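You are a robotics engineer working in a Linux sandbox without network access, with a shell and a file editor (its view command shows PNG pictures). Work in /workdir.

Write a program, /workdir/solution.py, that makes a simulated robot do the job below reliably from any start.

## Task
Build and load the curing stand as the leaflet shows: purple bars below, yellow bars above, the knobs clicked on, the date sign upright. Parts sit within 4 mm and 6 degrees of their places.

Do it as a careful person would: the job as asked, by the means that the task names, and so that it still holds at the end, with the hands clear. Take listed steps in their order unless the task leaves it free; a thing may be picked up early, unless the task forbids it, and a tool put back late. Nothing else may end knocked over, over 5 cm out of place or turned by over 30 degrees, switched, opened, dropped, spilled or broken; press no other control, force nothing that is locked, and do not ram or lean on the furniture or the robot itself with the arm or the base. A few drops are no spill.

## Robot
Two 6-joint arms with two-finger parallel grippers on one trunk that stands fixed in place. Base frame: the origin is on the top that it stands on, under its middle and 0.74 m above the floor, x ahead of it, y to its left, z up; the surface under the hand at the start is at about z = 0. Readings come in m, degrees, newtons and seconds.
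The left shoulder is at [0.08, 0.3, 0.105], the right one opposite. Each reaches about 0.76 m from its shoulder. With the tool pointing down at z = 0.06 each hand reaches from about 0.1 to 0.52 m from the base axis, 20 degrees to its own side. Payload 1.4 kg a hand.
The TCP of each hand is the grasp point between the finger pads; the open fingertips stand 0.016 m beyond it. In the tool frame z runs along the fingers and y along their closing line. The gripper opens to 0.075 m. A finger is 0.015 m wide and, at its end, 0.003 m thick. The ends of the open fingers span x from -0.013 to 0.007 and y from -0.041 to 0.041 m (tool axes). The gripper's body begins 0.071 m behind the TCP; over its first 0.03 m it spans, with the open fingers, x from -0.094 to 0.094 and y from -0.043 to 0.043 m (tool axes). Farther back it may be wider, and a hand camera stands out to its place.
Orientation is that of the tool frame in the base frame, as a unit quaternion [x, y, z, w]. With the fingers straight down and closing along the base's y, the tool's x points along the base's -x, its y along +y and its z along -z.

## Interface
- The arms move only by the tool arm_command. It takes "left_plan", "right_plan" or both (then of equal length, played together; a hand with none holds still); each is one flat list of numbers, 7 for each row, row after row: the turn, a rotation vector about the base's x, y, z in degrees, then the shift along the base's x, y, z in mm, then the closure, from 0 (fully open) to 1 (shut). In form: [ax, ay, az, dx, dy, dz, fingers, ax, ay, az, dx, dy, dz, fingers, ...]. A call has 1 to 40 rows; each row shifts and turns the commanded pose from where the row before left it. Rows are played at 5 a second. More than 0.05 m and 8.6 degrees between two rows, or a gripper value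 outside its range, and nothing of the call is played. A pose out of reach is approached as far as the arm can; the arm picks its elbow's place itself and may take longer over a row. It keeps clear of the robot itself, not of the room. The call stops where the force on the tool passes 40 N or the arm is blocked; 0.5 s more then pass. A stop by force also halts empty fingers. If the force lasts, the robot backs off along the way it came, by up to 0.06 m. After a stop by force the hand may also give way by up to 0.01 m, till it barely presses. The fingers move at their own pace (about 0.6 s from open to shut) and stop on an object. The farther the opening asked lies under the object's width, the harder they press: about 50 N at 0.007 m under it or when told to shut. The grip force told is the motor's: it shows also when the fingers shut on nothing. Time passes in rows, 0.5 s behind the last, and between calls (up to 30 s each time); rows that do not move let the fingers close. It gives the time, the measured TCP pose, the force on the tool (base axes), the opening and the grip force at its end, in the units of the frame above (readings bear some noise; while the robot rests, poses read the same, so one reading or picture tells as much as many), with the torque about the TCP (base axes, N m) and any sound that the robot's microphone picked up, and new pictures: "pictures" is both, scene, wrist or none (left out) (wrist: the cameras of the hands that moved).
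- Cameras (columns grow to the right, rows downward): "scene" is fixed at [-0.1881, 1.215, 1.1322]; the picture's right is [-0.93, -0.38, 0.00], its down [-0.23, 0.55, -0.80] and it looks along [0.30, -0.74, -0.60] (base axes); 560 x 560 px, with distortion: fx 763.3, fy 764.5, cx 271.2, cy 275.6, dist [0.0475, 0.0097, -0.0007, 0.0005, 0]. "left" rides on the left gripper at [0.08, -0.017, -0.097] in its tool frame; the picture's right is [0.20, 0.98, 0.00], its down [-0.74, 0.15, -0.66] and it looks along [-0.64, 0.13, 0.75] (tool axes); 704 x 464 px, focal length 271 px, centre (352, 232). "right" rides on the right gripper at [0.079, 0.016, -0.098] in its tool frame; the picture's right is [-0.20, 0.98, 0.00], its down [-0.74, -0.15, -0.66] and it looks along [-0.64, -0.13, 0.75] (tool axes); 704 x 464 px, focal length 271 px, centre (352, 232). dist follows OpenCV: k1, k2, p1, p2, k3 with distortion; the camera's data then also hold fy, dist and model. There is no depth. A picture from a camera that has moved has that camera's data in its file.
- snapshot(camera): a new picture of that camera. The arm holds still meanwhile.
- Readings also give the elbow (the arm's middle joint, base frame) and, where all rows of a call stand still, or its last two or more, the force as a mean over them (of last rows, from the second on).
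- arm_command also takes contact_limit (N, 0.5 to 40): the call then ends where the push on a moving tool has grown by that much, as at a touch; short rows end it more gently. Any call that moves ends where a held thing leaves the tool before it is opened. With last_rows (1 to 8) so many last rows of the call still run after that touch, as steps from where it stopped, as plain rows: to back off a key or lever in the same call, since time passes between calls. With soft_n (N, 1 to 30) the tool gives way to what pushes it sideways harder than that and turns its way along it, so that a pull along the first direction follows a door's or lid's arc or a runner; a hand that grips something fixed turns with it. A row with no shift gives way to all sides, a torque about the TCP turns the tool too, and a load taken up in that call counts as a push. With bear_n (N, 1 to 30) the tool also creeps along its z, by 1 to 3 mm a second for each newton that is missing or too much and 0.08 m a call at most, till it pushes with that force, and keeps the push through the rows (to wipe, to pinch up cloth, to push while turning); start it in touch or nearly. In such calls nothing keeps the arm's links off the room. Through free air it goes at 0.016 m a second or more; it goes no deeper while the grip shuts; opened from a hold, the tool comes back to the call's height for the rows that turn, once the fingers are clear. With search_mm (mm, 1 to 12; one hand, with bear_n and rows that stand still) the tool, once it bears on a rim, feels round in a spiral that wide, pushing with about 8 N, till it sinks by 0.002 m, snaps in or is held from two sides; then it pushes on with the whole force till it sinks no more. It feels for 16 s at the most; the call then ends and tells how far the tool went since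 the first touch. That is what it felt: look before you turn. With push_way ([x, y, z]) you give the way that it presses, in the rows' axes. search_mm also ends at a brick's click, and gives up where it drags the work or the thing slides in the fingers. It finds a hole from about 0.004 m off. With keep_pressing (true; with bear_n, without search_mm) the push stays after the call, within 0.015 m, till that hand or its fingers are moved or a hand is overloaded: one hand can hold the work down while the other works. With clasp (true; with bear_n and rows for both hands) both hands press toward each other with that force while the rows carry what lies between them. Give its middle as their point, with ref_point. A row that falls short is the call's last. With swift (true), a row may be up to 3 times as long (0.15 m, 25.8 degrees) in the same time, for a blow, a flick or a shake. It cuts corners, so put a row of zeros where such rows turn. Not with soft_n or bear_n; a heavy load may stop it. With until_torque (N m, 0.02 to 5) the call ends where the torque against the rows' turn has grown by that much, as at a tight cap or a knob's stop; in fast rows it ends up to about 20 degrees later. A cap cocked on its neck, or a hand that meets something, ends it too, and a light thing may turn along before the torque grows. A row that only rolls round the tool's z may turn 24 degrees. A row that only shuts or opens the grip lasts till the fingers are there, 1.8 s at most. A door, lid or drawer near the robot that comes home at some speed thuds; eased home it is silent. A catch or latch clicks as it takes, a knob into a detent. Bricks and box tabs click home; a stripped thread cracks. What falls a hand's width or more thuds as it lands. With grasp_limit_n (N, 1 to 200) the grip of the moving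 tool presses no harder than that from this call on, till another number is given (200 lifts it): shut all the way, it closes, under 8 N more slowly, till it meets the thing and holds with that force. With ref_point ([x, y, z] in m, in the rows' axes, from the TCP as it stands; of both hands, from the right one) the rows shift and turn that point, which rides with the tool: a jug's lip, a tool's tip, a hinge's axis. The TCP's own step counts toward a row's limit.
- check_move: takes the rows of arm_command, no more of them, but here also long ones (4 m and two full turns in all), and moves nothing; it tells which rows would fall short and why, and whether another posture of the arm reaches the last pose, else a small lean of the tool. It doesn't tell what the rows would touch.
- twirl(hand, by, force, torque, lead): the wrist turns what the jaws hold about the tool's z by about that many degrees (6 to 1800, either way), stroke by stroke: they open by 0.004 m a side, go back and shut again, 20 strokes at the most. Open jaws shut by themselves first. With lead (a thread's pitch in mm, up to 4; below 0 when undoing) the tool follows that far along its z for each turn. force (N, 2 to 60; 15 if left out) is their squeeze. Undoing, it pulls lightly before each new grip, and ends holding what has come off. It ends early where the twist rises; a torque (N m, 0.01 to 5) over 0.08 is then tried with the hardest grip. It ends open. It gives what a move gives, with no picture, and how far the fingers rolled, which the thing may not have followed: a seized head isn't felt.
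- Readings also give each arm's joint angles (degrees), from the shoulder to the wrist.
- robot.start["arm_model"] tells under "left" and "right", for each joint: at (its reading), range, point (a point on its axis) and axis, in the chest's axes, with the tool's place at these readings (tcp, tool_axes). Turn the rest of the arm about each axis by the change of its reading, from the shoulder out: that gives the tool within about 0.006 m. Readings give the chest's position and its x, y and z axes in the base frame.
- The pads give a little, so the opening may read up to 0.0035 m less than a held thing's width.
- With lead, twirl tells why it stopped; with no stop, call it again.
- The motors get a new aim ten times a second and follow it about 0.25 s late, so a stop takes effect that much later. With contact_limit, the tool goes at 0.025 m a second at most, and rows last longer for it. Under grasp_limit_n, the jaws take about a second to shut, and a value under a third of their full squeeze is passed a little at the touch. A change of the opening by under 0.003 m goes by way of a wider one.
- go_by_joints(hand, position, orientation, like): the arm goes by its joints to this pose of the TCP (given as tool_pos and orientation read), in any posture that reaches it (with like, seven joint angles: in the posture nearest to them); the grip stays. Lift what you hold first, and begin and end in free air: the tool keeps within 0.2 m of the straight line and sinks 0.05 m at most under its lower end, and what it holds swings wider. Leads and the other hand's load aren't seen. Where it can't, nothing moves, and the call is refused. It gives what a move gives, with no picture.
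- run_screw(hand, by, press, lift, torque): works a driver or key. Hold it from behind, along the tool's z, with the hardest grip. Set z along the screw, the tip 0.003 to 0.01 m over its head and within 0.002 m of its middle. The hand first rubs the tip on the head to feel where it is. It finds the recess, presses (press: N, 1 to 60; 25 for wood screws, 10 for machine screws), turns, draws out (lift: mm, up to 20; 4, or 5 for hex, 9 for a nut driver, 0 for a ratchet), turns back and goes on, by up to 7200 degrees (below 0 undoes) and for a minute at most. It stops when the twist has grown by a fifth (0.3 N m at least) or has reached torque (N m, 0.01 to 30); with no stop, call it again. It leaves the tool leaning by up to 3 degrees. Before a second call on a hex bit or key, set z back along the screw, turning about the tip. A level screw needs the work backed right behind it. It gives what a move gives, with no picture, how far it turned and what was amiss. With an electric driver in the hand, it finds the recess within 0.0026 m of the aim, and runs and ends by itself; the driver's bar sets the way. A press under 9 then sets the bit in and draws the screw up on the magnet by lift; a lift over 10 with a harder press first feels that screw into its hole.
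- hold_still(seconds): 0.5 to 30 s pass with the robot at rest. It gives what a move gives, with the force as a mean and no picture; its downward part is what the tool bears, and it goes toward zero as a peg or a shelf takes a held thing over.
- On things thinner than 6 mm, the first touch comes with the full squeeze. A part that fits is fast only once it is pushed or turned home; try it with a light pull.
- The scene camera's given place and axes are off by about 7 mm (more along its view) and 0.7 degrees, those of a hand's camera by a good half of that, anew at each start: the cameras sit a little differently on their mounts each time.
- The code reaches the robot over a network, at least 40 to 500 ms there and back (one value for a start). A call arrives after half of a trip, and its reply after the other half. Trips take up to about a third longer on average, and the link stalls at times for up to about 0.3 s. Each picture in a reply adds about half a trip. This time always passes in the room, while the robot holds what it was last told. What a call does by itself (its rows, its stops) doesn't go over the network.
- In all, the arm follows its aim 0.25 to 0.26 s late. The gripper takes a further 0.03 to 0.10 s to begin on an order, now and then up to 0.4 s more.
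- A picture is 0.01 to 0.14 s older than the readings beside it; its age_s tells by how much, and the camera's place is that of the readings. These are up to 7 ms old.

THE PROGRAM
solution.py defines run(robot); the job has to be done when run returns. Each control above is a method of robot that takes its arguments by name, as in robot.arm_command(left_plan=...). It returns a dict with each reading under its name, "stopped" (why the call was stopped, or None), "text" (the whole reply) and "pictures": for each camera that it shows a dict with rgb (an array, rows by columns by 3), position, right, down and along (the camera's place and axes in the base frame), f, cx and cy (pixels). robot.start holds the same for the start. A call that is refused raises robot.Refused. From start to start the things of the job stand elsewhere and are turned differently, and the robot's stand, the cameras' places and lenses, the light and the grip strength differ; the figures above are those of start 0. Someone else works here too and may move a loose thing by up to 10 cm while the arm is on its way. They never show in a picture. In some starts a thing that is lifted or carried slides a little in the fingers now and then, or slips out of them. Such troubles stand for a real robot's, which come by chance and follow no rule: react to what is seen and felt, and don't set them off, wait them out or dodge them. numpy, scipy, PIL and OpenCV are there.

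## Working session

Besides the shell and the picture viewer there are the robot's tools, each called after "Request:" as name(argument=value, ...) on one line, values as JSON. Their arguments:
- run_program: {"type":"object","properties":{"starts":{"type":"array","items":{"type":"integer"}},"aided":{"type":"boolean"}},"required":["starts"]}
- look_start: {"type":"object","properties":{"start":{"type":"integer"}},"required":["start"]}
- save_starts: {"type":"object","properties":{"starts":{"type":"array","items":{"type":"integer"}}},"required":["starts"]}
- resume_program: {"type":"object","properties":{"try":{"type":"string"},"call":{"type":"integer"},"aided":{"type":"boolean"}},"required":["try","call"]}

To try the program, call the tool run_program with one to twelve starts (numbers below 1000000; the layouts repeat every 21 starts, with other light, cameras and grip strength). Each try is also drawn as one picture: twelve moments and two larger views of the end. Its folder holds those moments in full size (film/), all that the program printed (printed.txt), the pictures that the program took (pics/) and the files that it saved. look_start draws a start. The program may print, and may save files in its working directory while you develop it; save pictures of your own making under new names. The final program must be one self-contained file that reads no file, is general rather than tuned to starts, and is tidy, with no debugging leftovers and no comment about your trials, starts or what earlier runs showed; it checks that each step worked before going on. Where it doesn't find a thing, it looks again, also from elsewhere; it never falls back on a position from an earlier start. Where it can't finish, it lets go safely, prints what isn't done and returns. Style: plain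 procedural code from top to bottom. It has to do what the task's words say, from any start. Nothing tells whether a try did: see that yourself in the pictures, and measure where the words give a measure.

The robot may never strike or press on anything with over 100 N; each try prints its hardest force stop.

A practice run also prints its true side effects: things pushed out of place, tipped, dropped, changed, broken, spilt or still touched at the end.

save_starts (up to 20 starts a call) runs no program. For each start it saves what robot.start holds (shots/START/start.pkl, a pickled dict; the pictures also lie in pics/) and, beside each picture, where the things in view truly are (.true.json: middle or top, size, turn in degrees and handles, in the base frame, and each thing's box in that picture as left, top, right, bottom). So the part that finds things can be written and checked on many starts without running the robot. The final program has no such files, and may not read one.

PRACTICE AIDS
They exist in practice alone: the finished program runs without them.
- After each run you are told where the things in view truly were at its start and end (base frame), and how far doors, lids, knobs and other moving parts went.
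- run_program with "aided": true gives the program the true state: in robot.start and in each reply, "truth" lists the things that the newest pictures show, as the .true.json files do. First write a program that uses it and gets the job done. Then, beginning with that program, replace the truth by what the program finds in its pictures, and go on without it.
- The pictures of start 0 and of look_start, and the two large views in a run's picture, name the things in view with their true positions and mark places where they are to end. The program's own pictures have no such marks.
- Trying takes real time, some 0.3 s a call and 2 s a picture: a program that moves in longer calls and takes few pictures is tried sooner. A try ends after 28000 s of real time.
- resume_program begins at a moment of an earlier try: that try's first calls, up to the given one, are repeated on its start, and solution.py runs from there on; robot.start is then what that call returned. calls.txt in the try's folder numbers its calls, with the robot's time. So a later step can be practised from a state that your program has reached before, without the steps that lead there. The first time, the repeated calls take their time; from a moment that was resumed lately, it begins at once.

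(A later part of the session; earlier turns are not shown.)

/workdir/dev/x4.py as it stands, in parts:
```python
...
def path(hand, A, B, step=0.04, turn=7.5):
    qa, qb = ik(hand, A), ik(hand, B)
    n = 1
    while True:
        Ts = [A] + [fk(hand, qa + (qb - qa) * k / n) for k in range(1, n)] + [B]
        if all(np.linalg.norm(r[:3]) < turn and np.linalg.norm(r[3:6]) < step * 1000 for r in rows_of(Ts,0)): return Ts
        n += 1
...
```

Request:
run_program(starts=[130,140,142,143,145,146,153], aided=false)

```text
start 130: the program ran to its end; ended at 3861 s after 1008 calls; force stops 0; side effects: none; picture: runs/024_start130/film.png
truly, at the start (base frame, m): curing stand base middle [0.302, 0.203, 0.013], turned -89.0 degrees; slatted deck middle [0.448, 0.237, 0.009], turned 89.0 degrees; corner post middle [0.494, 0.047, 0.069], turned -109.0 degrees; corner post middle [0.478, 0.0, 0.069], turned -109.0 degrees; corner post middle [0.463, -0.048, 0.069], turned -109.0 degrees; corner post middle [0.447, -0.095, 0.069], turned -109.0 degrees; new lavender soap bar middle [0.413, 0.431, 0.03], turned 6.0 degrees; new lavender soap bar middle [0.265, 0.524, 0.03], turned -156.0 degrees; new lavender soap bar middle [0.171, 0.609, 0.03], turned -2.0 degrees; new lavender soap bar middle [0.049, 0.495, 0.03], turned -107.0 degrees; new calendula soap bar middle [0.234, 0.034, 0.03], turned 2.0 degrees; new calendula soap bar middle [0.319, -0.053, 0.03], turned -154.0 degrees; new calendula soap bar middle [0.124, -0.083, 0.03], turned 101.0 degrees; new calendula soap bar middle [0.215, -0.047, 0.03], turned -106.0 degrees; date sign middle [0.479, 0.515, 0.031], turned -74.0 degrees; post knob middle [0.265, 0.451, 0.011], turned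 -97.0 degrees
truly, at the end (base frame, m): curing stand base middle [0.302, 0.203, 0.013], turned -89.0 degrees; slatted deck middle [0.316, 0.204, 0.117], turned -89.0 degrees; corner post middle [0.278, 0.081, 0.069], turned -130.0 degrees; corner post middle [0.355, 0.327, 0.069], turned -78.0 degrees; corner post middle [0.273, 0.325, 0.069], turned -23.0 degrees; corner post middle [0.361, 0.083, 0.069], turned -89.0 degrees; new lavender soap bar middle [0.313, 0.275, 0.05], turned 1.0 degrees; new lavender soap bar middle [0.317, 0.18, 0.05], turned -179.0 degrees; new lavender soap bar middle [0.314, 0.229, 0.05], turned 1.0 degrees; new lavender soap bar middle [0.317, 0.133, 0.05], turned -179.0 degrees; new calendula soap bar middle [0.319, 0.132, 0.15], turned 1.0 degrees; new calendula soap bar middle [0.315, 0.275, 0.15], turned -178.0 degrees; new calendula soap bar middle [0.316, 0.228, 0.15], turned -178.0 degrees; new calendula soap bar middle [0.318, 0.181, 0.15], turned 1.0 degrees; date sign middle [0.243, 0.201, 0.031], turned -89.0 degrees; post knob middle [0.278, 0.081, 0.132], turned 136.0 degrees
Trouble: the left arm was stopped: stopped in row 23 (left hand): the held thing left the tool; the commanded pose is now the measured one
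Trouble: the grip on the knob part has failed
Trouble: the knob part does not go in
Trouble: the knob part is not where it was
Trouble: the left arm was stopped: stopped in row 10 (left hand): the held thing left the tool; the commanded pose is now the measured one
The stand is built and loaded.

start 140: the program ran to its end; ended at 1934 s after 611 calls; force stops 0; side effects: none; picture: runs/024_start140/film.png
truly, at the start (base frame, m): curing stand base middle [0.304, -0.003, 0.013], turned -92.0 degrees; slatted deck middle [0.452, -0.009, 0.009], turned -90.0 degrees; corner post middle [0.324, -0.19, 0.069], turned -87.0 degrees; corner post middle [0.327, -0.24, 0.069], turned -87.0 degrees; corner post middle [0.33, -0.29, 0.069], turned -87.0 degrees; corner post middle [0.333, -0.339, 0.069], turned -87.0 degrees; new lavender soap bar middle [0.256, 0.434, 0.03], turned 20.0 degrees; new lavender soap bar middle [0.426, 0.408, 0.03], turned 159.0 degrees; new lavender soap bar middle [0.168, 0.304, 0.03], turned -86.0 degrees; new calendula soap bar middle [0.13, -0.206, 0.03], turned 106.0 degrees; new calendula soap bar middle [0.148, 0.005, 0.03], turned 78.0 degrees; new calendula soap bar middle [0.212, -0.329, 0.03], turned -152.0 degrees; new calendula soap bar middle [0.51, -0.291, 0.03], turned 70.0 degrees; date sign middle [0.291, 0.344, 0.031], turned -67.0 degrees; post knob middle [0.463, 0.171, 0.011], turned 79.0 degrees; post knob middle [0.285, 0.24, 0.011], turned 105.0 degrees
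truly, at the end (base frame, m): curing stand base middle [0.303, -0.003, 0.013], turned -92.0 degrees; slatted deck middle [0.318, -0.003, 0.117], turned -92.0 degrees; corner post middle [0.354, -0.127, 0.069], turned -114.0 degrees; corner post middle [0.363, 0.118, 0.069], turned -53.0 degrees; corner post middle [0.281, 0.121, 0.069], turned -32.0 degrees; corner post middle [0.272, -0.123, 0.069], turned -72.0 degrees; new lavender soap bar middle [0.32, 0.069, 0.05], turned -2.0 degrees; new lavender soap bar middle [0.318, -0.026, 0.05], turned 178.0 degrees; new lavender soap bar middle [0.317, 0.02, 0.05], turned -2.0 degrees; new lavender soap bar middle [0.315, -0.076, 0.05], turned 178.0 degrees; new calendula soap bar middle [0.32, 0.021, 0.15], turned 178.0 degrees; new calendula soap bar middle [0.321, 0.07, 0.15], turned 179.0 degrees; new calendula soap bar middle [0.315, -0.076, 0.15], turned 178.0 degrees; new calendula soap bar middle [0.317, -0.027, 0.15], turned -2.0 degrees; date sign middle [0.245, 0.0, 0.031], turned 88.0 degrees; post knob middle [0.363, 0.118, 0.132], turned 40.0 degrees
Trouble: the right arm was stopped: stopped in row 2 (right hand): the held thing left the tool; the commanded pose is now the measured one
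The stand is built and loaded.

start 142: the program ran to its end; ended at 3012 s after 870 calls; force stops 0; side effects: none; picture: runs/024_start142/film.png
truly, at the start (base frame, m): curing stand base middle [0.307, 0.086, 0.013], turned -91.0 degrees; slatted deck middle [0.456, 0.069, 0.009], turned -87.0 degrees; corner post middle [0.393, -0.132, 0.069], turned -97.0 degrees; corner post middle [0.387, -0.182, 0.069], turned -97.0 degrees; corner post middle [0.382, -0.231, 0.069], turned -97.0 degrees; corner post middle [0.376, -0.281, 0.069], turned -97.0 degrees; new lavender soap bar middle [0.139, 0.157, 0.03], turned -62.0 degrees; new lavender soap bar middle [0.267, 0.282, 0.03], turned -5.0 degrees; new lavender soap bar middle [0.459, 0.475, 0.03], turned -105.0 degrees; new lavender soap bar middle [0.147, 0.449, 0.03], turned 28.0 degrees; new calendula soap bar middle [0.272, -0.153, 0.03], turned -11.0 degrees; new calendula soap bar middle [0.12, -0.026, 0.03], turned -31.0 degrees; new calendula soap bar middle [0.552, -0.239, 0.03], turned 4.0 degrees; new calendula soap bar middle [0.166, -0.251, 0.03], turned 118.0 degrees; date sign middle [0.341, 0.378, 0.031], turned -54.0 degrees; post knob middle [0.463, 0.258, 0.011], turned 118.0 degrees
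truly, at the end (base frame, m): curing stand base middle [0.308, 0.086, 0.013], turned -91.0 degrees; slatted deck middle [0.323, 0.085, 0.117], turned -91.0 degrees; corner post middle [0.28, -0.035, 0.069], turned -90.0 degrees; corner post middle [0.365, 0.207, 0.069], turned -87.0 degrees; corner post middle [0.283, 0.208, 0.069], turned -31.0 degrees; new lavender soap bar middle [0.322, 0.159, 0.05], turned 0.0 degrees; new lavender soap bar middle [0.322, 0.111, 0.05], turned 179.0 degrees; new lavender soap bar middle [0.322, 0.062, 0.05], turned -1.0 degrees; new calendula soap bar middle [0.323, 0.158, 0.15], turned 0.0 degrees; new calendula soap bar middle [0.324, 0.06, 0.15], turned 180.0 degrees; new calendula soap bar middle [0.321, 0.012, 0.15], turned -1.0 degrees; new calendula soap bar middle [0.325, 0.108, 0.15], turned 179.0 degrees; date sign middle [0.13, -0.279, 0.002], turned 88.0 degrees; post knob middle [0.362, -0.037, 0.132], turned 70.0 degrees; post knob middle [0.283, 0.208, 0.132], turned 45.0 degrees; post knob middle [0.365, 0.207, 0.132], turned 127.0 degrees
Trouble: the left arm was stopped: stopped in row 15 (left hand): the held thing left the tool; the commanded pose is now the measured one
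Trouble: the left arm was stopped: stopped in row 3 (left hand): the held thing left the tool; the commanded pose is now the measured one
Trouble: no hand can move a sign part
Trouble: no loose sign part is in sight
Trouble: no hand can move a sign part
Trouble: no hand can move a sign part
Not done: 1 x sign

start 143: the program ran to its end; ended at 2405 s after 692 calls; force stops 0; side effects: none; picture: runs/024_start143/film.png
truly, at the start (base frame, m): curing stand base middle [0.295, 0.178, 0.013], turned -82.0 degrees; slatted deck middle [0.454, 0.165, 0.009], turned -90.0 degrees; corner post middle [0.387, -0.058, 0.069], turned -88.0 degrees; corner post middle [0.389, -0.108, 0.069], turned -88.0 degrees; corner post middle [0.391, -0.158, 0.069], turned -88.0 degrees; corner post middle [0.393, -0.208, 0.069], turned -88.0 degrees; new lavender soap bar middle [0.264, 0.387, 0.03], turned 90.0 degrees; new lavender soap bar middle [0.211, 0.427, 0.03], turned -103.0 degrees; new lavender soap bar middle [0.455, 0.541, 0.03], turned 92.0 degrees; new lavender soap bar middle [0.132, 0.625, 0.03], turned -95.0 degrees; new calendula soap bar middle [0.278, -0.014, 0.03], turned 2.0 degrees; new calendula soap bar middle [0.257, -0.088, 0.03], turned 9.0 degrees; new calendula soap bar middle [0.151, -0.115, 0.03], turned 51.0 degrees; new calendula soap bar middle [0.527, -0.036, 0.03], turned -7.0 degrees; date sign middle [0.371, 0.496, 0.031], turned -72.0 degrees; post knob middle [0.387, 0.379, 0.011], turned 56.0 degrees
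truly, at the end (base frame, m): curing stand base middle [0.299, 0.178, 0.013], turned -82.0 degrees; slatted deck middle [0.314, 0.179, 0.117], turned -82.0 degrees; corner post middle [0.338, 0.306, 0.069], turned -71.0 degrees; corner post middle [0.256, 0.295, 0.069], turned -26.0 degrees; corner post middle [0.371, 0.065, 0.069], turned -71.0 degrees; corner post middle [0.289, 0.054, 0.069], turned -49.0 degrees; new lavender soap bar middle [0.303, 0.251, 0.05], turned -172.0 degrees; new lavender soap bar middle [0.316, 0.158, 0.05], turned -172.0 degrees; new lavender soap bar middle [0.322, 0.108, 0.05], turned 8.0 degrees; new lavender soap bar middle [0.31, 0.204, 0.05], turned -172.0 degrees; new calendula soap bar middle [0.311, 0.203, 0.15], turned 8.0 degrees; new calendula soap bar middle [0.319, 0.156, 0.15], turned 8.0 degrees; new calendula soap bar middle [0.325, 0.109, 0.15], turned -172.0 degrees; new calendula soap bar middle [0.305, 0.25, 0.15], turned 8.0 degrees; date sign middle [0.241, 0.169, 0.031], turned -82.0 degrees; post knob middle [0.371, 0.065, 0.133], turned -15.0 degrees
Trouble: the stand is not where it was
Trouble: the stand is not where it was
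The stand is built and loaded.

start 145: the program ran to its end; ended at 2096 s after 590 calls; force stops 0; side effects: none; picture: runs/024_start145/film.png
truly, at the start (base frame, m): curing stand base middle [0.296, 0.278, 0.013], turned -89.0 degrees; slatted deck middle [0.452, 0.321, 0.009], turned -89.0 degrees; corner post middle [0.414, 0.079, 0.069], turned -78.0 degrees; corner post middle [0.424, 0.03, 0.069], turned -78.0 degrees; corner post middle [0.434, -0.019, 0.069], turned -78.0 degrees; corner post middle [0.444, -0.068, 0.069], turned -78.0 degrees; new lavender soap bar middle [0.147, 0.388, 0.03], turned 51.0 degrees; new lavender soap bar middle [0.329, 0.465, 0.03], turned 6.0 degrees; new lavender soap bar middle [0.147, 0.59, 0.03], turned -154.0 degrees; new lavender soap bar middle [0.217, 0.712, 0.03], turned -60.0 degrees; new calendula soap bar middle [0.28, 0.068, 0.03], turned 150.0 degrees; new calendula soap bar middle [0.325, -0.08, 0.03], turned 109.0 degrees; new calendula soap bar middle [0.119, 0.012, 0.03], turned -64.0 degrees; new calendula soap bar middle [0.068, 0.134, 0.03], turned 82.0 degrees; date sign middle [0.375, 0.616, 0.031], turned -106.0 degrees; post knob middle [0.398, 0.536, 0.011], turned 29.0 degrees
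truly, at the end (base frame, m): curing stand base middle [0.296, 0.278, 0.013], turned -89.0 degrees; slatted deck middle [0.31, 0.279, 0.117], turned -89.0 degrees; corner post middle [0.271, 0.156, 0.069], turned -67.0 degrees; corner post middle [0.353, 0.158, 0.069], turned -50.0 degrees; corner post middle [0.266, 0.4, 0.069], turned -6.0 degrees; new lavender soap bar middle [0.31, 0.208, 0.05], turned 1.0 degrees; new lavender soap bar middle [0.307, 0.35, 0.05], turned 1.0 degrees; new lavender soap bar middle [0.309, 0.255, 0.05], turned -179.0 degrees; new lavender soap bar middle [0.309, 0.303, 0.05], turned -179.0 degrees; new calendula soap bar middle [0.31, 0.208, 0.15], turned -179.0 degrees; new calendula soap bar middle [0.308, 0.304, 0.15], turned -179.0 degrees; new calendula soap bar middle [0.306, 0.351, 0.15], turned 1.0 degrees; new calendula soap bar middle [0.308, 0.256, 0.15], turned -179.0 degrees; date sign middle [0.236, 0.278, 0.031], turned 91.0 degrees; post knob middle [0.266, 0.4, 0.132], turned 77.0 degrees; post knob middle [0.271, 0.156, 0.132], turned -127.0 degrees
The stand is built and loaded.

start 146: the program ran to its end; ended at 1787 s after 509 calls; force stops 0; side effects: none; picture: runs/024_start146/film.png
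truly, at the start (base frame, m): curing stand base middle [0.307, 0.171, 0.013], turned -89.0 degrees; slatted deck middle [0.455, 0.18, 0.009], turned -90.0 degrees; corner post middle [0.394, -0.044, 0.069], turned -81.0 degrees; corner post middle [0.402, -0.093, 0.069], turned -81.0 degrees; corner post middle [0.41, -0.143, 0.069], turned -81.0 degrees; corner post middle [0.418, -0.192, 0.069], turned -81.0 degrees; new lavender soap bar middle [0.315, 0.382, 0.03], turned -128.0 degrees; new lavender soap bar middle [0.46, 0.487, 0.03], turned 83.0 degrees; new lavender soap bar middle [0.241, 0.484, 0.03], turned 4.0 degrees; new lavender soap bar middle [0.274, 0.61, 0.03], turned -16.0 degrees; new calendula soap bar middle [0.156, 0.182, 0.03], turned 93.0 degrees; new calendula soap bar middle [0.105, -0.055, 0.03], turned 82.0 degrees; new calendula soap bar middle [0.3, -0.039, 0.03], turned -96.0 degrees; new calendula soap bar middle [0.081, -0.141, 0.03], turned 179.0 degrees; date sign middle [0.398, 0.529, 0.031], turned -98.0 degrees; post knob middle [0.206, 0.375, 0.011], turned 123.0 degrees
truly, at the end (base frame, m): curing stand base middle [0.307, 0.172, 0.013], turned -89.0 degrees; slatted deck middle [0.322, 0.171, 0.117], turned -89.0 degrees; corner post middle [0.278, 0.292, 0.069], turned -29.0 degrees; corner post middle [0.365, 0.051, 0.069], turned -50.0 degrees; corner post middle [0.283, 0.049, 0.069], turned -48.0 degrees; new lavender soap bar middle [0.318, 0.244, 0.05], turned -179.0 degrees; new lavender soap bar middle [0.323, 0.101, 0.05], turned 2.0 degrees; new lavender soap bar middle [0.321, 0.149, 0.05], turned 1.0 degrees; new lavender soap bar middle [0.32, 0.197, 0.05], turned 1.0 degrees; new calendula soap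 bar middle [0.32, 0.195, 0.15], turned -179.0 degrees; new calendula soap bar middle [0.321, 0.244, 0.15], turned -179.0 degrees; new calendula soap bar middle [0.321, 0.148, 0.15], turned 1.0 degrees; new calendula soap bar middle [0.323, 0.1, 0.15], turned 1.0 degrees; date sign middle [0.248, 0.17, 0.031], turned 91.0 degrees; post knob middle [0.36, 0.295, 0.132], turned 11.0 degrees; post knob middle [0.365, 0.051, 0.132], turned 143.0 degrees
The stand is built and loaded.

start 153: the program ran to its end; ended at 1771 s after 565 calls; force stops 0; side effects: none; picture: runs/024_start153/film.png
truly, at the start (base frame, m): curing stand base middle [0.299, -0.126, 0.013], turned -95.0 degrees; slatted deck middle [0.455, -0.12, 0.009], turned -90.0 degrees; corner post middle [0.433, -0.321, 0.07], turned -92.0 degrees; corner post middle [0.417, -0.363, 0.069], turned -101.0 degrees; corner post middle [0.407, -0.412, 0.069], turned -101.0 degrees; corner post middle [0.397, -0.461, 0.069], turned -101.0 degrees; new lavender soap bar middle [0.321, 0.079, 0.03], turned 6.0 degrees; new lavender soap bar middle [0.104, 0.099, 0.03], turned -74.0 degrees; new lavender soap bar middle [0.223, 0.148, 0.03], turned 159.0 degrees; new lavender soap bar middle [0.271, 0.321, 0.03], turned -23.0 degrees; new calendula soap bar middle [0.156, -0.206, 0.03], turned -69.0 degrees; new calendula soap bar middle [0.546, -0.244, 0.03], turned 84.0 degrees; new calendula soap bar middle [0.248, -0.344, 0.03], turned 41.0 degrees; new calendula soap bar middle [0.16, -0.513, 0.03], turned 12.0 degrees; date sign middle [0.4, 0.226, 0.031], turned -77.0 degrees; post knob middle [0.177, 0.056, 0.011], turned -151.0 degrees
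truly, at the end (base frame, m): curing stand base middle [0.299, -0.126, 0.013], turned -95.0 degrees; slatted deck middle [0.314, -0.128, 0.117], turned -95.0 degrees; corner post middle [0.345, -0.252, 0.069], turned -127.0 degrees; corner post middle [0.364, -0.009, 0.069], turned -55.0 degrees; corner post middle [0.263, -0.245, 0.069], turned -35.0 degrees; corner post middle [0.283, -0.002, 0.069], turned 8.0 degrees; new lavender soap bar middle [0.307, -0.198, 0.05], turned -5.0 degrees; new lavender soap bar middle [0.31, -0.152, 0.05], turned 175.0 degrees; new lavender soap bar middle [0.319, -0.056, 0.05], turned 175.0 degrees; new lavender soap bar middle [0.314, -0.101, 0.05], turned -5.0 degrees; new calendula soap bar middle [0.314, -0.105, 0.15], turned 175.0 degrees; new calendula soap bar middle [0.319, -0.055, 0.15], turned -5.0 degrees; new calendula soap bar middle [0.307, -0.2, 0.15], turned -4.0 degrees; date sign middle [0.24, -0.12, 0.031], turned -95.0 degrees; post knob middle [0.283, -0.002, 0.132], turned -167.0 degrees; post knob middle [0.364, -0.009, 0.132], turned 138.0 degrees
The stand is built and loaded.
```

```bash
cd /workdir; cmp solution.py runs/024_start153/solution.py && echo same; python - <<'EOF'
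from PIL import Image, ImageDraw
import glob,os
S=[130,140,142,143,145,146,153]
W=Image.new('RGB',(4*480,4*400))
for i,s in enumerate(S):
    f=sorted(glob.glob(f'runs/024_start{s}/film/*.png'))[-1]
    im=Image.open(f).convert('RGB').crop((80,0,560,400)); ImageDraw.Draw(im).text((5,5),str(s),fill=(255,0,0))
    W.paste(im,((i%4)*480,(i//4)*800))
    P=sorted(glob.glob(f'runs/024_start{s}/pics/*.png'),key=lambda f:int(os.path.basename(f).split('_')[0]))
    im=Image.open(P[-1]).convert('RGB').rotate(180).resize((480,316),Image.LANCZOS); ImageDraw.Draw(im).text((5,5),P[-1][9:],fill=(0,255,0))
    W.paste(im,((i%4)*480,(i//4)*800+400))
    if s==143: print(' '.join(os.path.basename(p)[:-4] for p in P))
W.save('tmp/ends024.png')
EOF
```

```text
same
000_scene 000_left 000_right 009_left 012_left 018_left 021_left 024_left 026_left 031_left 034_left 040_right 043_right 049_right 052_right 054_right 057_right 061_right 064_right 073_left 085_left 091_left 098_left 102_left 112_left 117_left 124_left 130_left 140_left 146_left 154_left 158_left 168_left 175_left 182_left 187_right 192_right 201_right 206_right 213_right 217_right 224_right 231_right 242_right 250_left 257_left 260_left 267_left 271_left 283_left 288_left 295_left 300_left 302_left 309_left 316_left 322_left 328_left 337_left 341_left 351_left 360_left 366_left 375_left 384_left 390_left 399_left 409_left 413_left 422_left 432_left 438_left 444_left 449_left 458_left 464_left 474_left 479_left 490_left 498_left 507_left 511_left 516_left 524_left 541_left 543_left 547_left 549_left 551_left 555_left 557_left 562_right 564_right 568_right 570_right 572_right 574_right 577_right 580_right 588_left 597_left 604_left 609_left 615_left 627_left 629_left 632_left 634_left 636_left 639_left 641_left 646_right 648_right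 653_right 655_right 657_right 659_right 662_right 664_right 672_left 681_left 687_left 694_left 698_left 708_left 715_left 721_left 723_left 727_left 737_left 741_left 749_left 750_left 752_left
```

View /workdir/tmp/ends024.png

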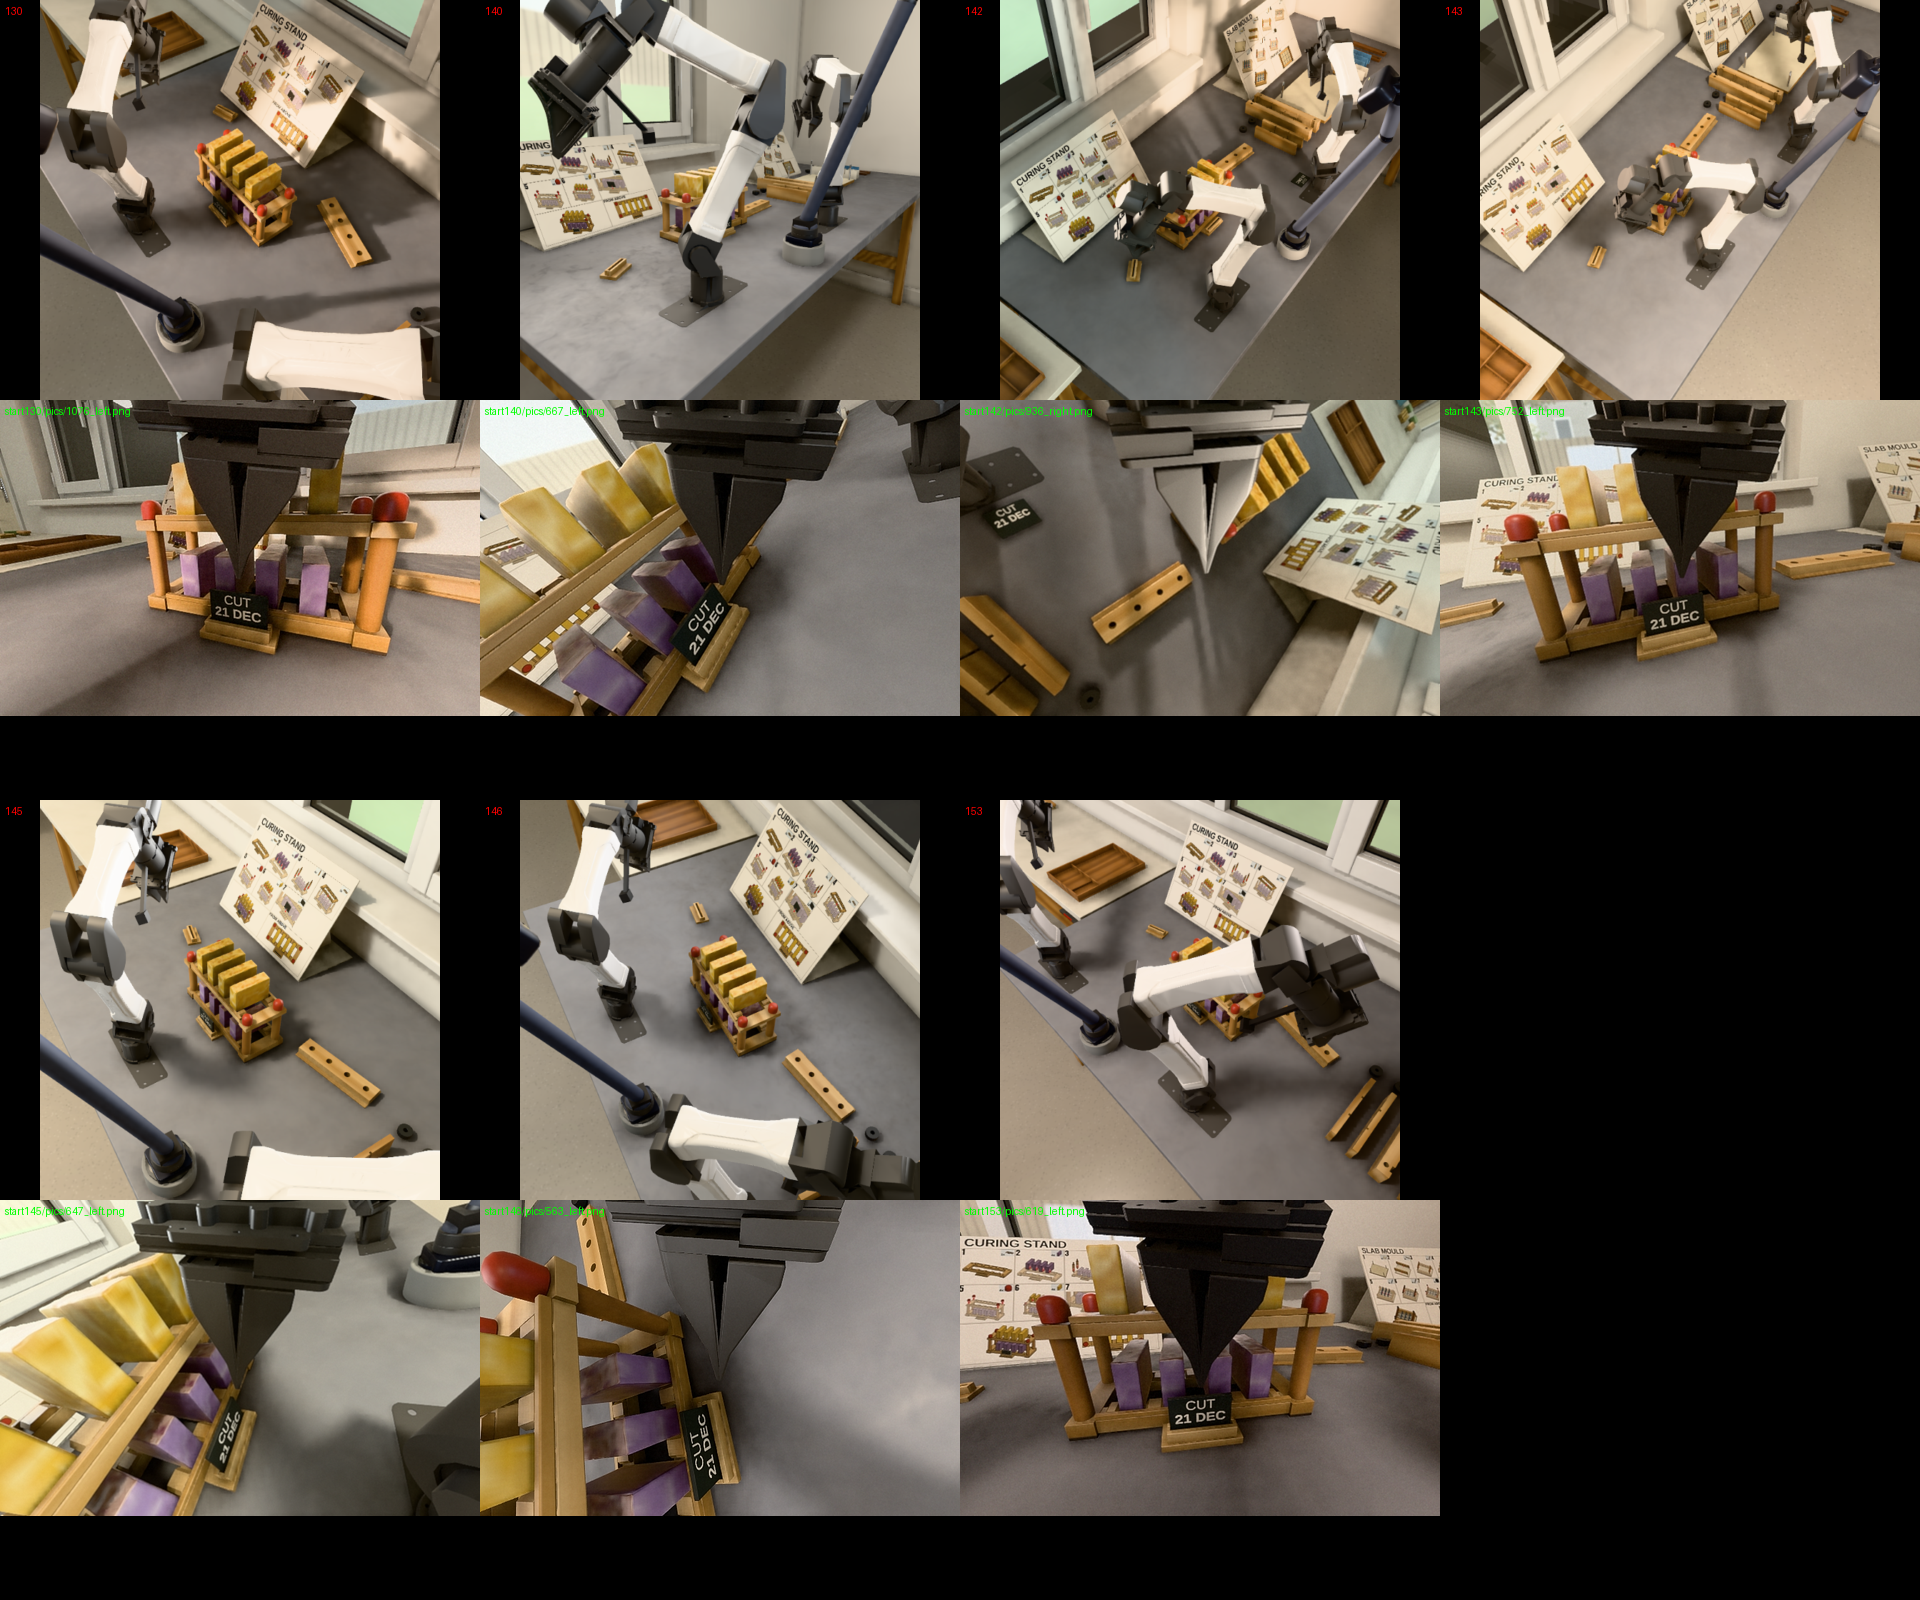

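```bash
cd /workdir; python - <<'EOF'
import re
s=open('tmp/meas023.py').read()
R='''R={
130:dict(b=(.302,.203,-89),d=(.316,.204,-89),p=[(.278,.081),(.355,.327),(.273,.325),(.361,.083)],l=[(.313,.275,1),(.317,.18,1),(.314,.229,1),(.317,.133,1)],y=[(.319,.132,1),(.315,.275,2),(.316,.228,2),(.318,.181,1)],s=(.243,.201,-89),b0=(.302,.203)),
140:dict(b=(.303,-.003,-92),d=(.318,-.003,-92),p=[(.354,-.127),(.363,.118),(.281,.121),(.272,-.123)],l=[(.32,.069,-2),(.318,-.026,-2),(.317,.02,-2),(.315,-.076,-2)],y=[(.32,.021,-2),(.321,.07,-1),(.315,-.076,-2),(.317,-.027,-2)],s=(.245,0,88),b0=(.304,-.003)),
143:dict(b=(.299,.178,-82),d=(.314,.179,-82),p=[(.338,.306),(.256,.295),(.371,.065),(.289,.054)],l=[(.303,.251,8),(.316,.158,8),(.322,.108,8),(.31,.204,8)],y=[(.311,.203,8),(.319,.156,8),(.325,.109,8),(.305,.25,8)],s=(.241,.169,-82),b0=(.295,.178)),
145:dict(b=(.296,.278,-89),d=(.31,.279,-89),p=[(.271,.156),(.353,.158),(.266,.4)],l=[(.31,.208,1),(.307,.35,1),(.309,.255,1),(.309,.303,1)],y=[(.31,.208,1),(.308,.304,1),(.306,.351,1),(.308,.256,1)],s=(.236,.278,91),b0=(.296,.278)),
146:dict(b=(.307,.172,-89),d=(.322,.171,-89),p=[(.278,.292),(.365,.051),(.283,.049)],l=[(.318,.244,1),(.323,.101,2),(.321,.149,1),(.32,.197,1)],y=[(.32,.195,1),(.321,.244,1),(.321,.148,1),(.323,.1,1)],s=(.248,.17,91),b0=(.307,.171)),
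153:dict(b=(.299,-.126,-95),d=(.314,-.128,-95),p=[(.345,-.252),(.364,-.009),(.263,-.245),(.283,-.002)],l=[(.307,-.198,-5),(.31,-.152,-5),(.319,-.056,-5),(.314,-.101,-5)],y=[(.314,-.105,-5),(.319,-.055,-5),(.307,-.2,-4)],s=(.24,-.12,-95),b0=(.299,-.126)),
}
'''
exec(s[:s.index('R={')]+R+s[s.index('def ang'):])
from PIL import Image, ImageDraw
import glob,os
def pics(s): return sorted(glob.glob(f'runs/024_start{s}/pics/*.png'),key=lambda f:int(os.path.basename(f).split('_')[0]))
def sheet(P,name,w=384,cols=5):
    h=w*464//704; W=Image.new('RGB',(cols*w,-(-len(P)//cols)*h))
    for i,f in enumerate(P):
        im=Image.open(f).convert('RGB').rotate(180).resize((w,h),Image.LANCZOS); ImageDraw.Draw(im).text((5,5),f[14:],fill=(0,255,0)); W.paste(im,((i%cols)*w,(i//cols)*h))
    W.save(name)
sheet(pics(153)[-12:-6]+[p for p in pics(143) if 375<=int(os.path.basename(p)[:3])<=524]+pics(143)[-9:-6],'tmp/c1.png')
EOF
```

```text
130 deck 0.9 posts 1.7 purple 2.7 yellow 2.1 sign [  1.  -73.5] turn 1 base moved 0
140 deck 0.7 posts 1.2 purple 2.0 yellow 1.8 sign [ -1.  -72.6] turn 1 base moved 1
143 deck 1.2 posts 1.2 purple 1.9 yellow 2.3 sign [  0.8 -73.2] turn 0 base moved 4
145 deck 0.9 posts 1.5 purple 2.5 yellow 3.4 sign [ -1.  -74.5] turn 0 base moved 0
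146 deck 1.3 posts 1.6 purple 2.3 yellow 1.7 sign [  1.  -73.5] turn 1 base moved 1
153 deck 0.9 posts 1.4 purple 2.8 yellow 2.3 sign [ -0.8 -73.8] turn 1 base moved 0
```

View /workdir/tmp/c1.png

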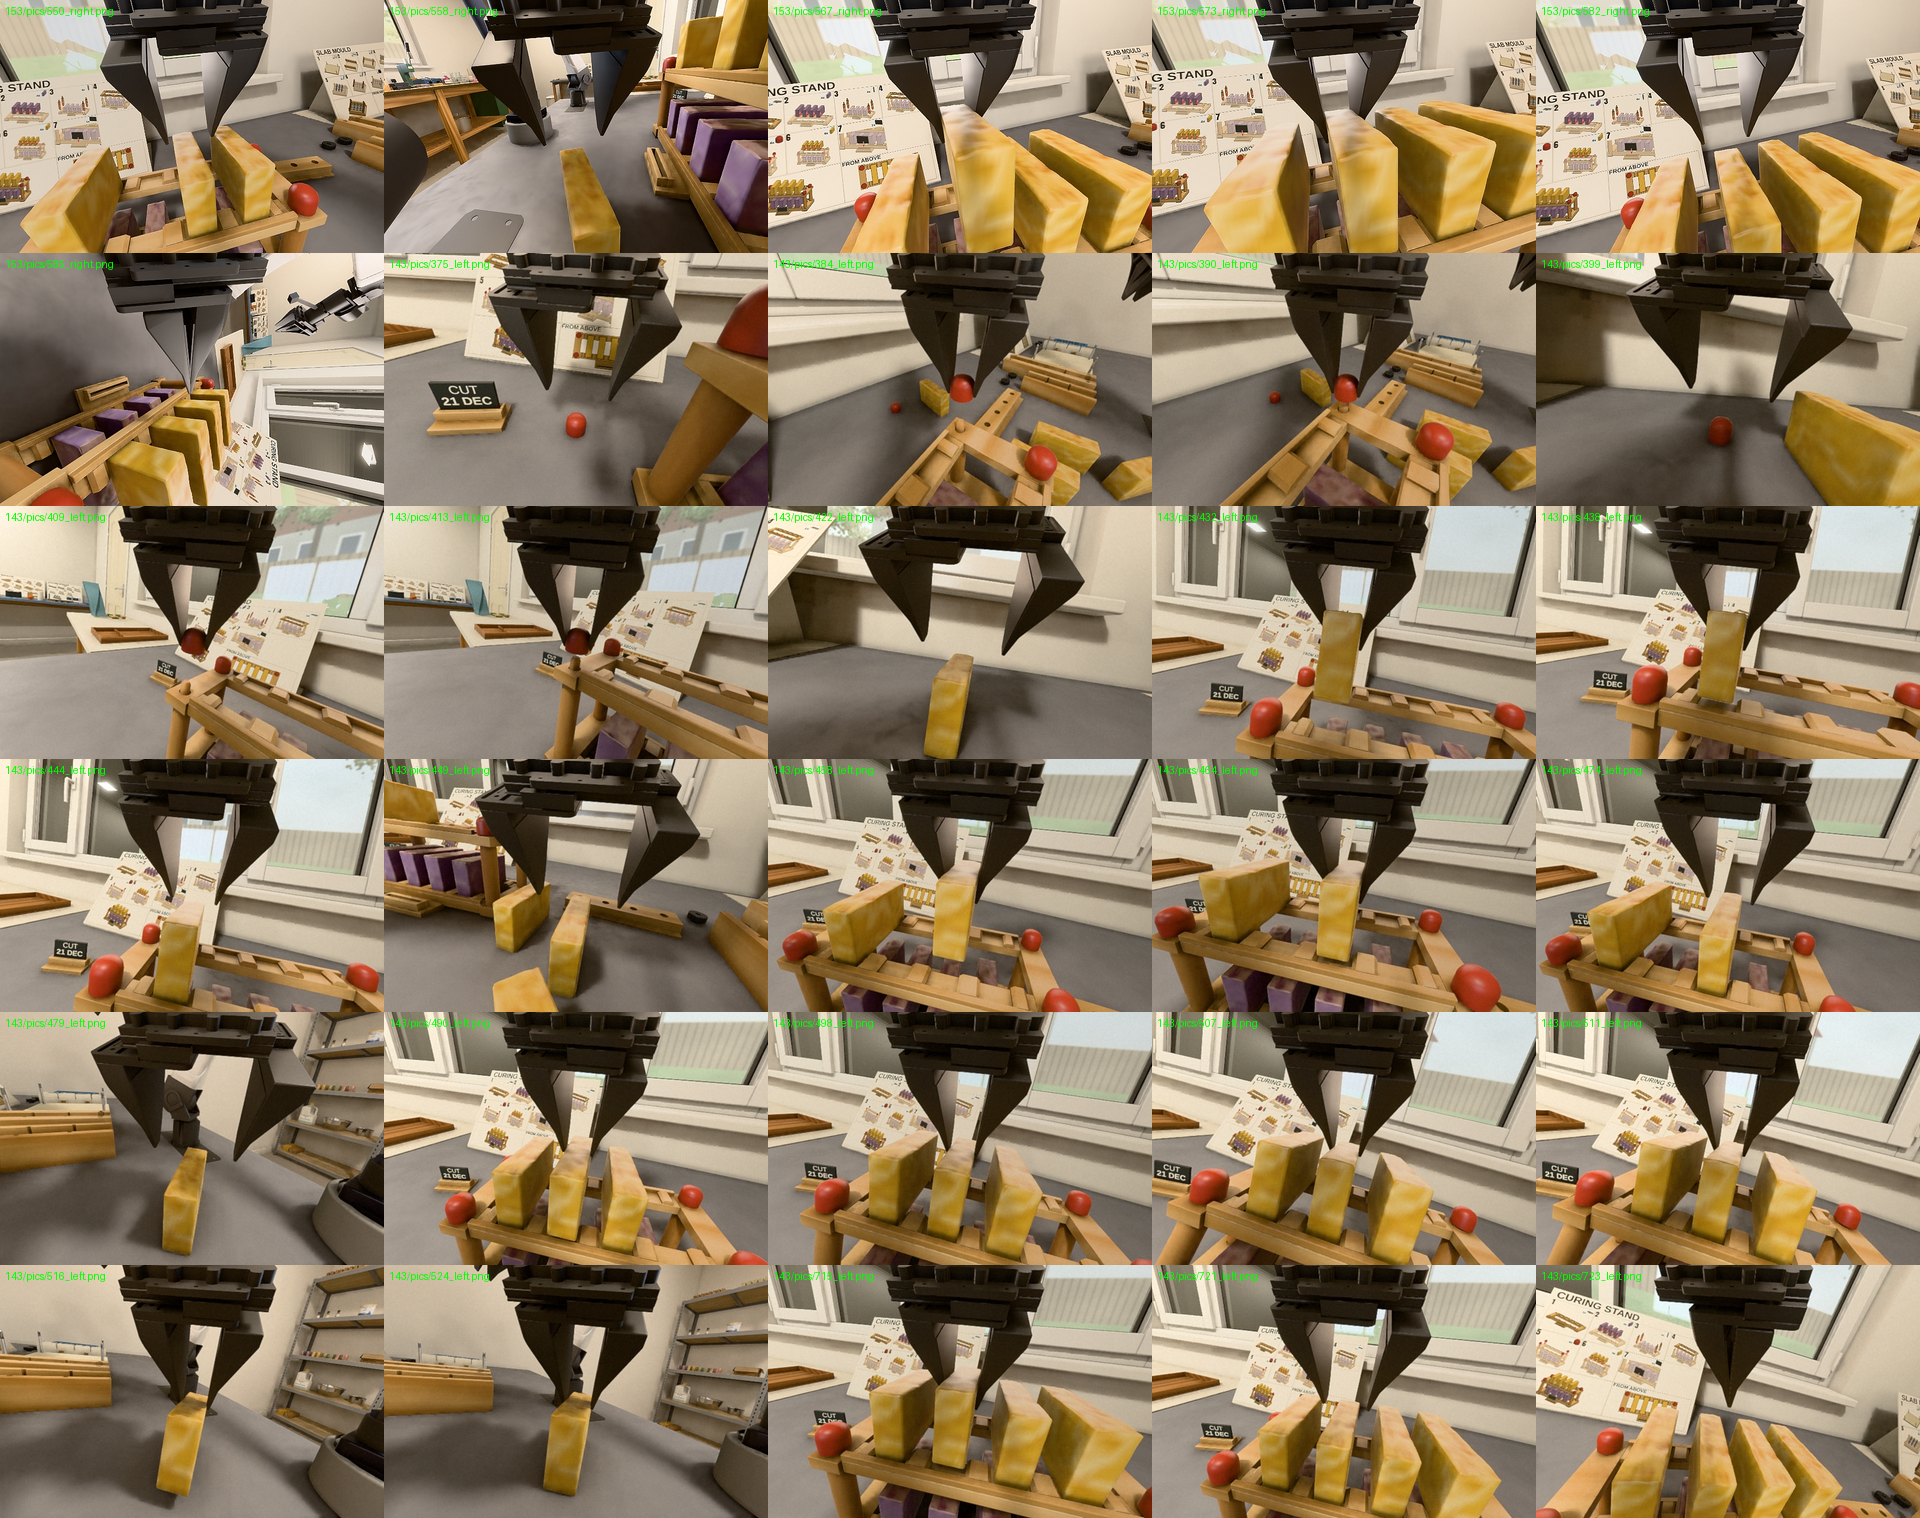

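```bash
cd /workdir; ls runs | tr '\n' ' ' | cut -c1-1500; echo; cat dev/lg.py | head -30; grep -l -i "snap\|pop" runs/*/printed.txt | head -20; grep -h -i "pop" runs/*/printed.txt | cut -c1-250 | head
```

```text
002_start1 003_start2 004_start2 005_start13 005_start14 005_start16 005_start6 006_start2 007_start21 007_start22 007_start24 007_start25 007_start26 007_start29 007_start32 008_start37 009_start37 010_start37 011_start37 012_start37 013_start44 013_start53 013_start55 014_start44 015_start43 015_start44 015_start45 015_start51 015_start53 015_start55 015_start60 016_start43 016_start47 016_start48 016_start49 016_start50 016_start51 016_start53 016_start54 016_start55 017_start44 018_start64 018_start66 018_start70 018_start73 018_start74 018_start76 018_start77 018_start78 018_start79 018_start82 019_start79 020_start74 021_start100 021_start101 021_start103 021_start104 021_start84 021_start85 021_start87 021_start88 021_start95 021_start98 022_start106 022_start107 022_start108 022_start112 022_start113 022_start114 022_start116 022_start118 023_start126 023_start127 023_start129 023_start131 023_start134 023_start135 023_start136 023_start137 023_start138 023_start141 023_start144 024_start130 024_start140 024_start142 024_start143 024_start145 024_start146 024_start153 

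from ld import *
from s6_plan import *
def runs(n): return sorted(glob.glob('/workdir/runs/%03d_*'%n))
def log(run):
    if isinstance(run,int): run=runs(run)[0]
    elif '/' not in run: run='/workdir/runs/'+run
    out={}
    with open(run+'/log.pk','rb') as f:
        while True:
            try: n,name,kw,r,state=pickle.load(f)
            except EOFError: break
            out[n]=(name,kw,r,state)
    return out
def view_at(L,n,hand=None):
    name,kw,r,state=L[n]; hand=hand or list(r['pictures'])[0]
    r=dict(r,pictures={k:dict(p,rgb=cv2.imdecode(p['rgb'],1)) for k,p in r['pictures'].items()})
    ARMS.update(state[0]); THINGS[:]=state[1]
    return make_view(r,hand)
def pics(L): return [n for n in L if L[n][2].get('pictures') and L[n][0]!='start']
def commands(L,h):
    T=told_tool(L[min(L)][2],h); out={}
    for n in L:
        for row in np.reshape(L[n][1].get(h+'_plan',[]),(-1,7)): T=moved(T,np.r_[np.radians(row[:3]),row[3:6]/1e3])
        out[n]=T
    return out
def torque(r,h):
    q=told_joints(r,h); A=tool_of(h,q,True); J=np.array([step_between(A,B) for B in tool_of(h,q+.01*np.eye(6),True)])/np.radians(.01)
    return J@np.r_[r[h+'_ft_torque'],r[h+'_ft_force']]
runs/011_start37/printed.txt
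runs/012_start37/printed.txt
runs/015_start43/printed.txt
runs/015_start44/printed.txt
runs/015_start45/printed.txt
runs/015_start51/printed.txt
runs/015_start55/printed.txt
runs/015_start60/printed.txt
runs/016_start43/printed.txt
runs/016_start47/printed.txt
runs/016_start48/printed.txt
runs/016_start49/printed.txt
runs/016_start50/printed.txt
runs/016_start51/printed.txt
runs/016_start53/printed.txt
runs/016_start54/printed.txt
runs/016_start55/printed.txt
runs/018_start64/printed.txt
runs/018_start66/printed.txt
runs/018_start70/printed.txt
  [411] heard: pop
  [527] heard: pop
  [528] heard: pop
  [665] heard: pop
  [516] heard: pop
  [334] heard: pop
  [355] heard: pop
```

```bash
cd /workdir; python - <<'EOF'
from PIL import Image, ImageDraw
import glob,os
N=['341_left','351_left','360_left','366_left','432_left','444_left','458_left','474_left','490_left','498_left','507_left','511_left','597_left','604_left','609_left','615_left','681_left','687_left','694_left','698_left']
w=480;cols=4;h=w*464//704; W=Image.new('RGB',(cols*w,5*h))
for i,n in enumerate(N):
    im=Image.open(f'runs/024_start143/pics/{n}.png').convert('RGB').rotate(180).resize((w,h),Image.LANCZOS); ImageDraw.Draw(im).text((5,5),n,fill=(0,255,0)); W.paste(im,((i%cols)*w,(i//cols)*h))
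W.save('tmp/c2.png')
EOF
```

```text
(no output)
```

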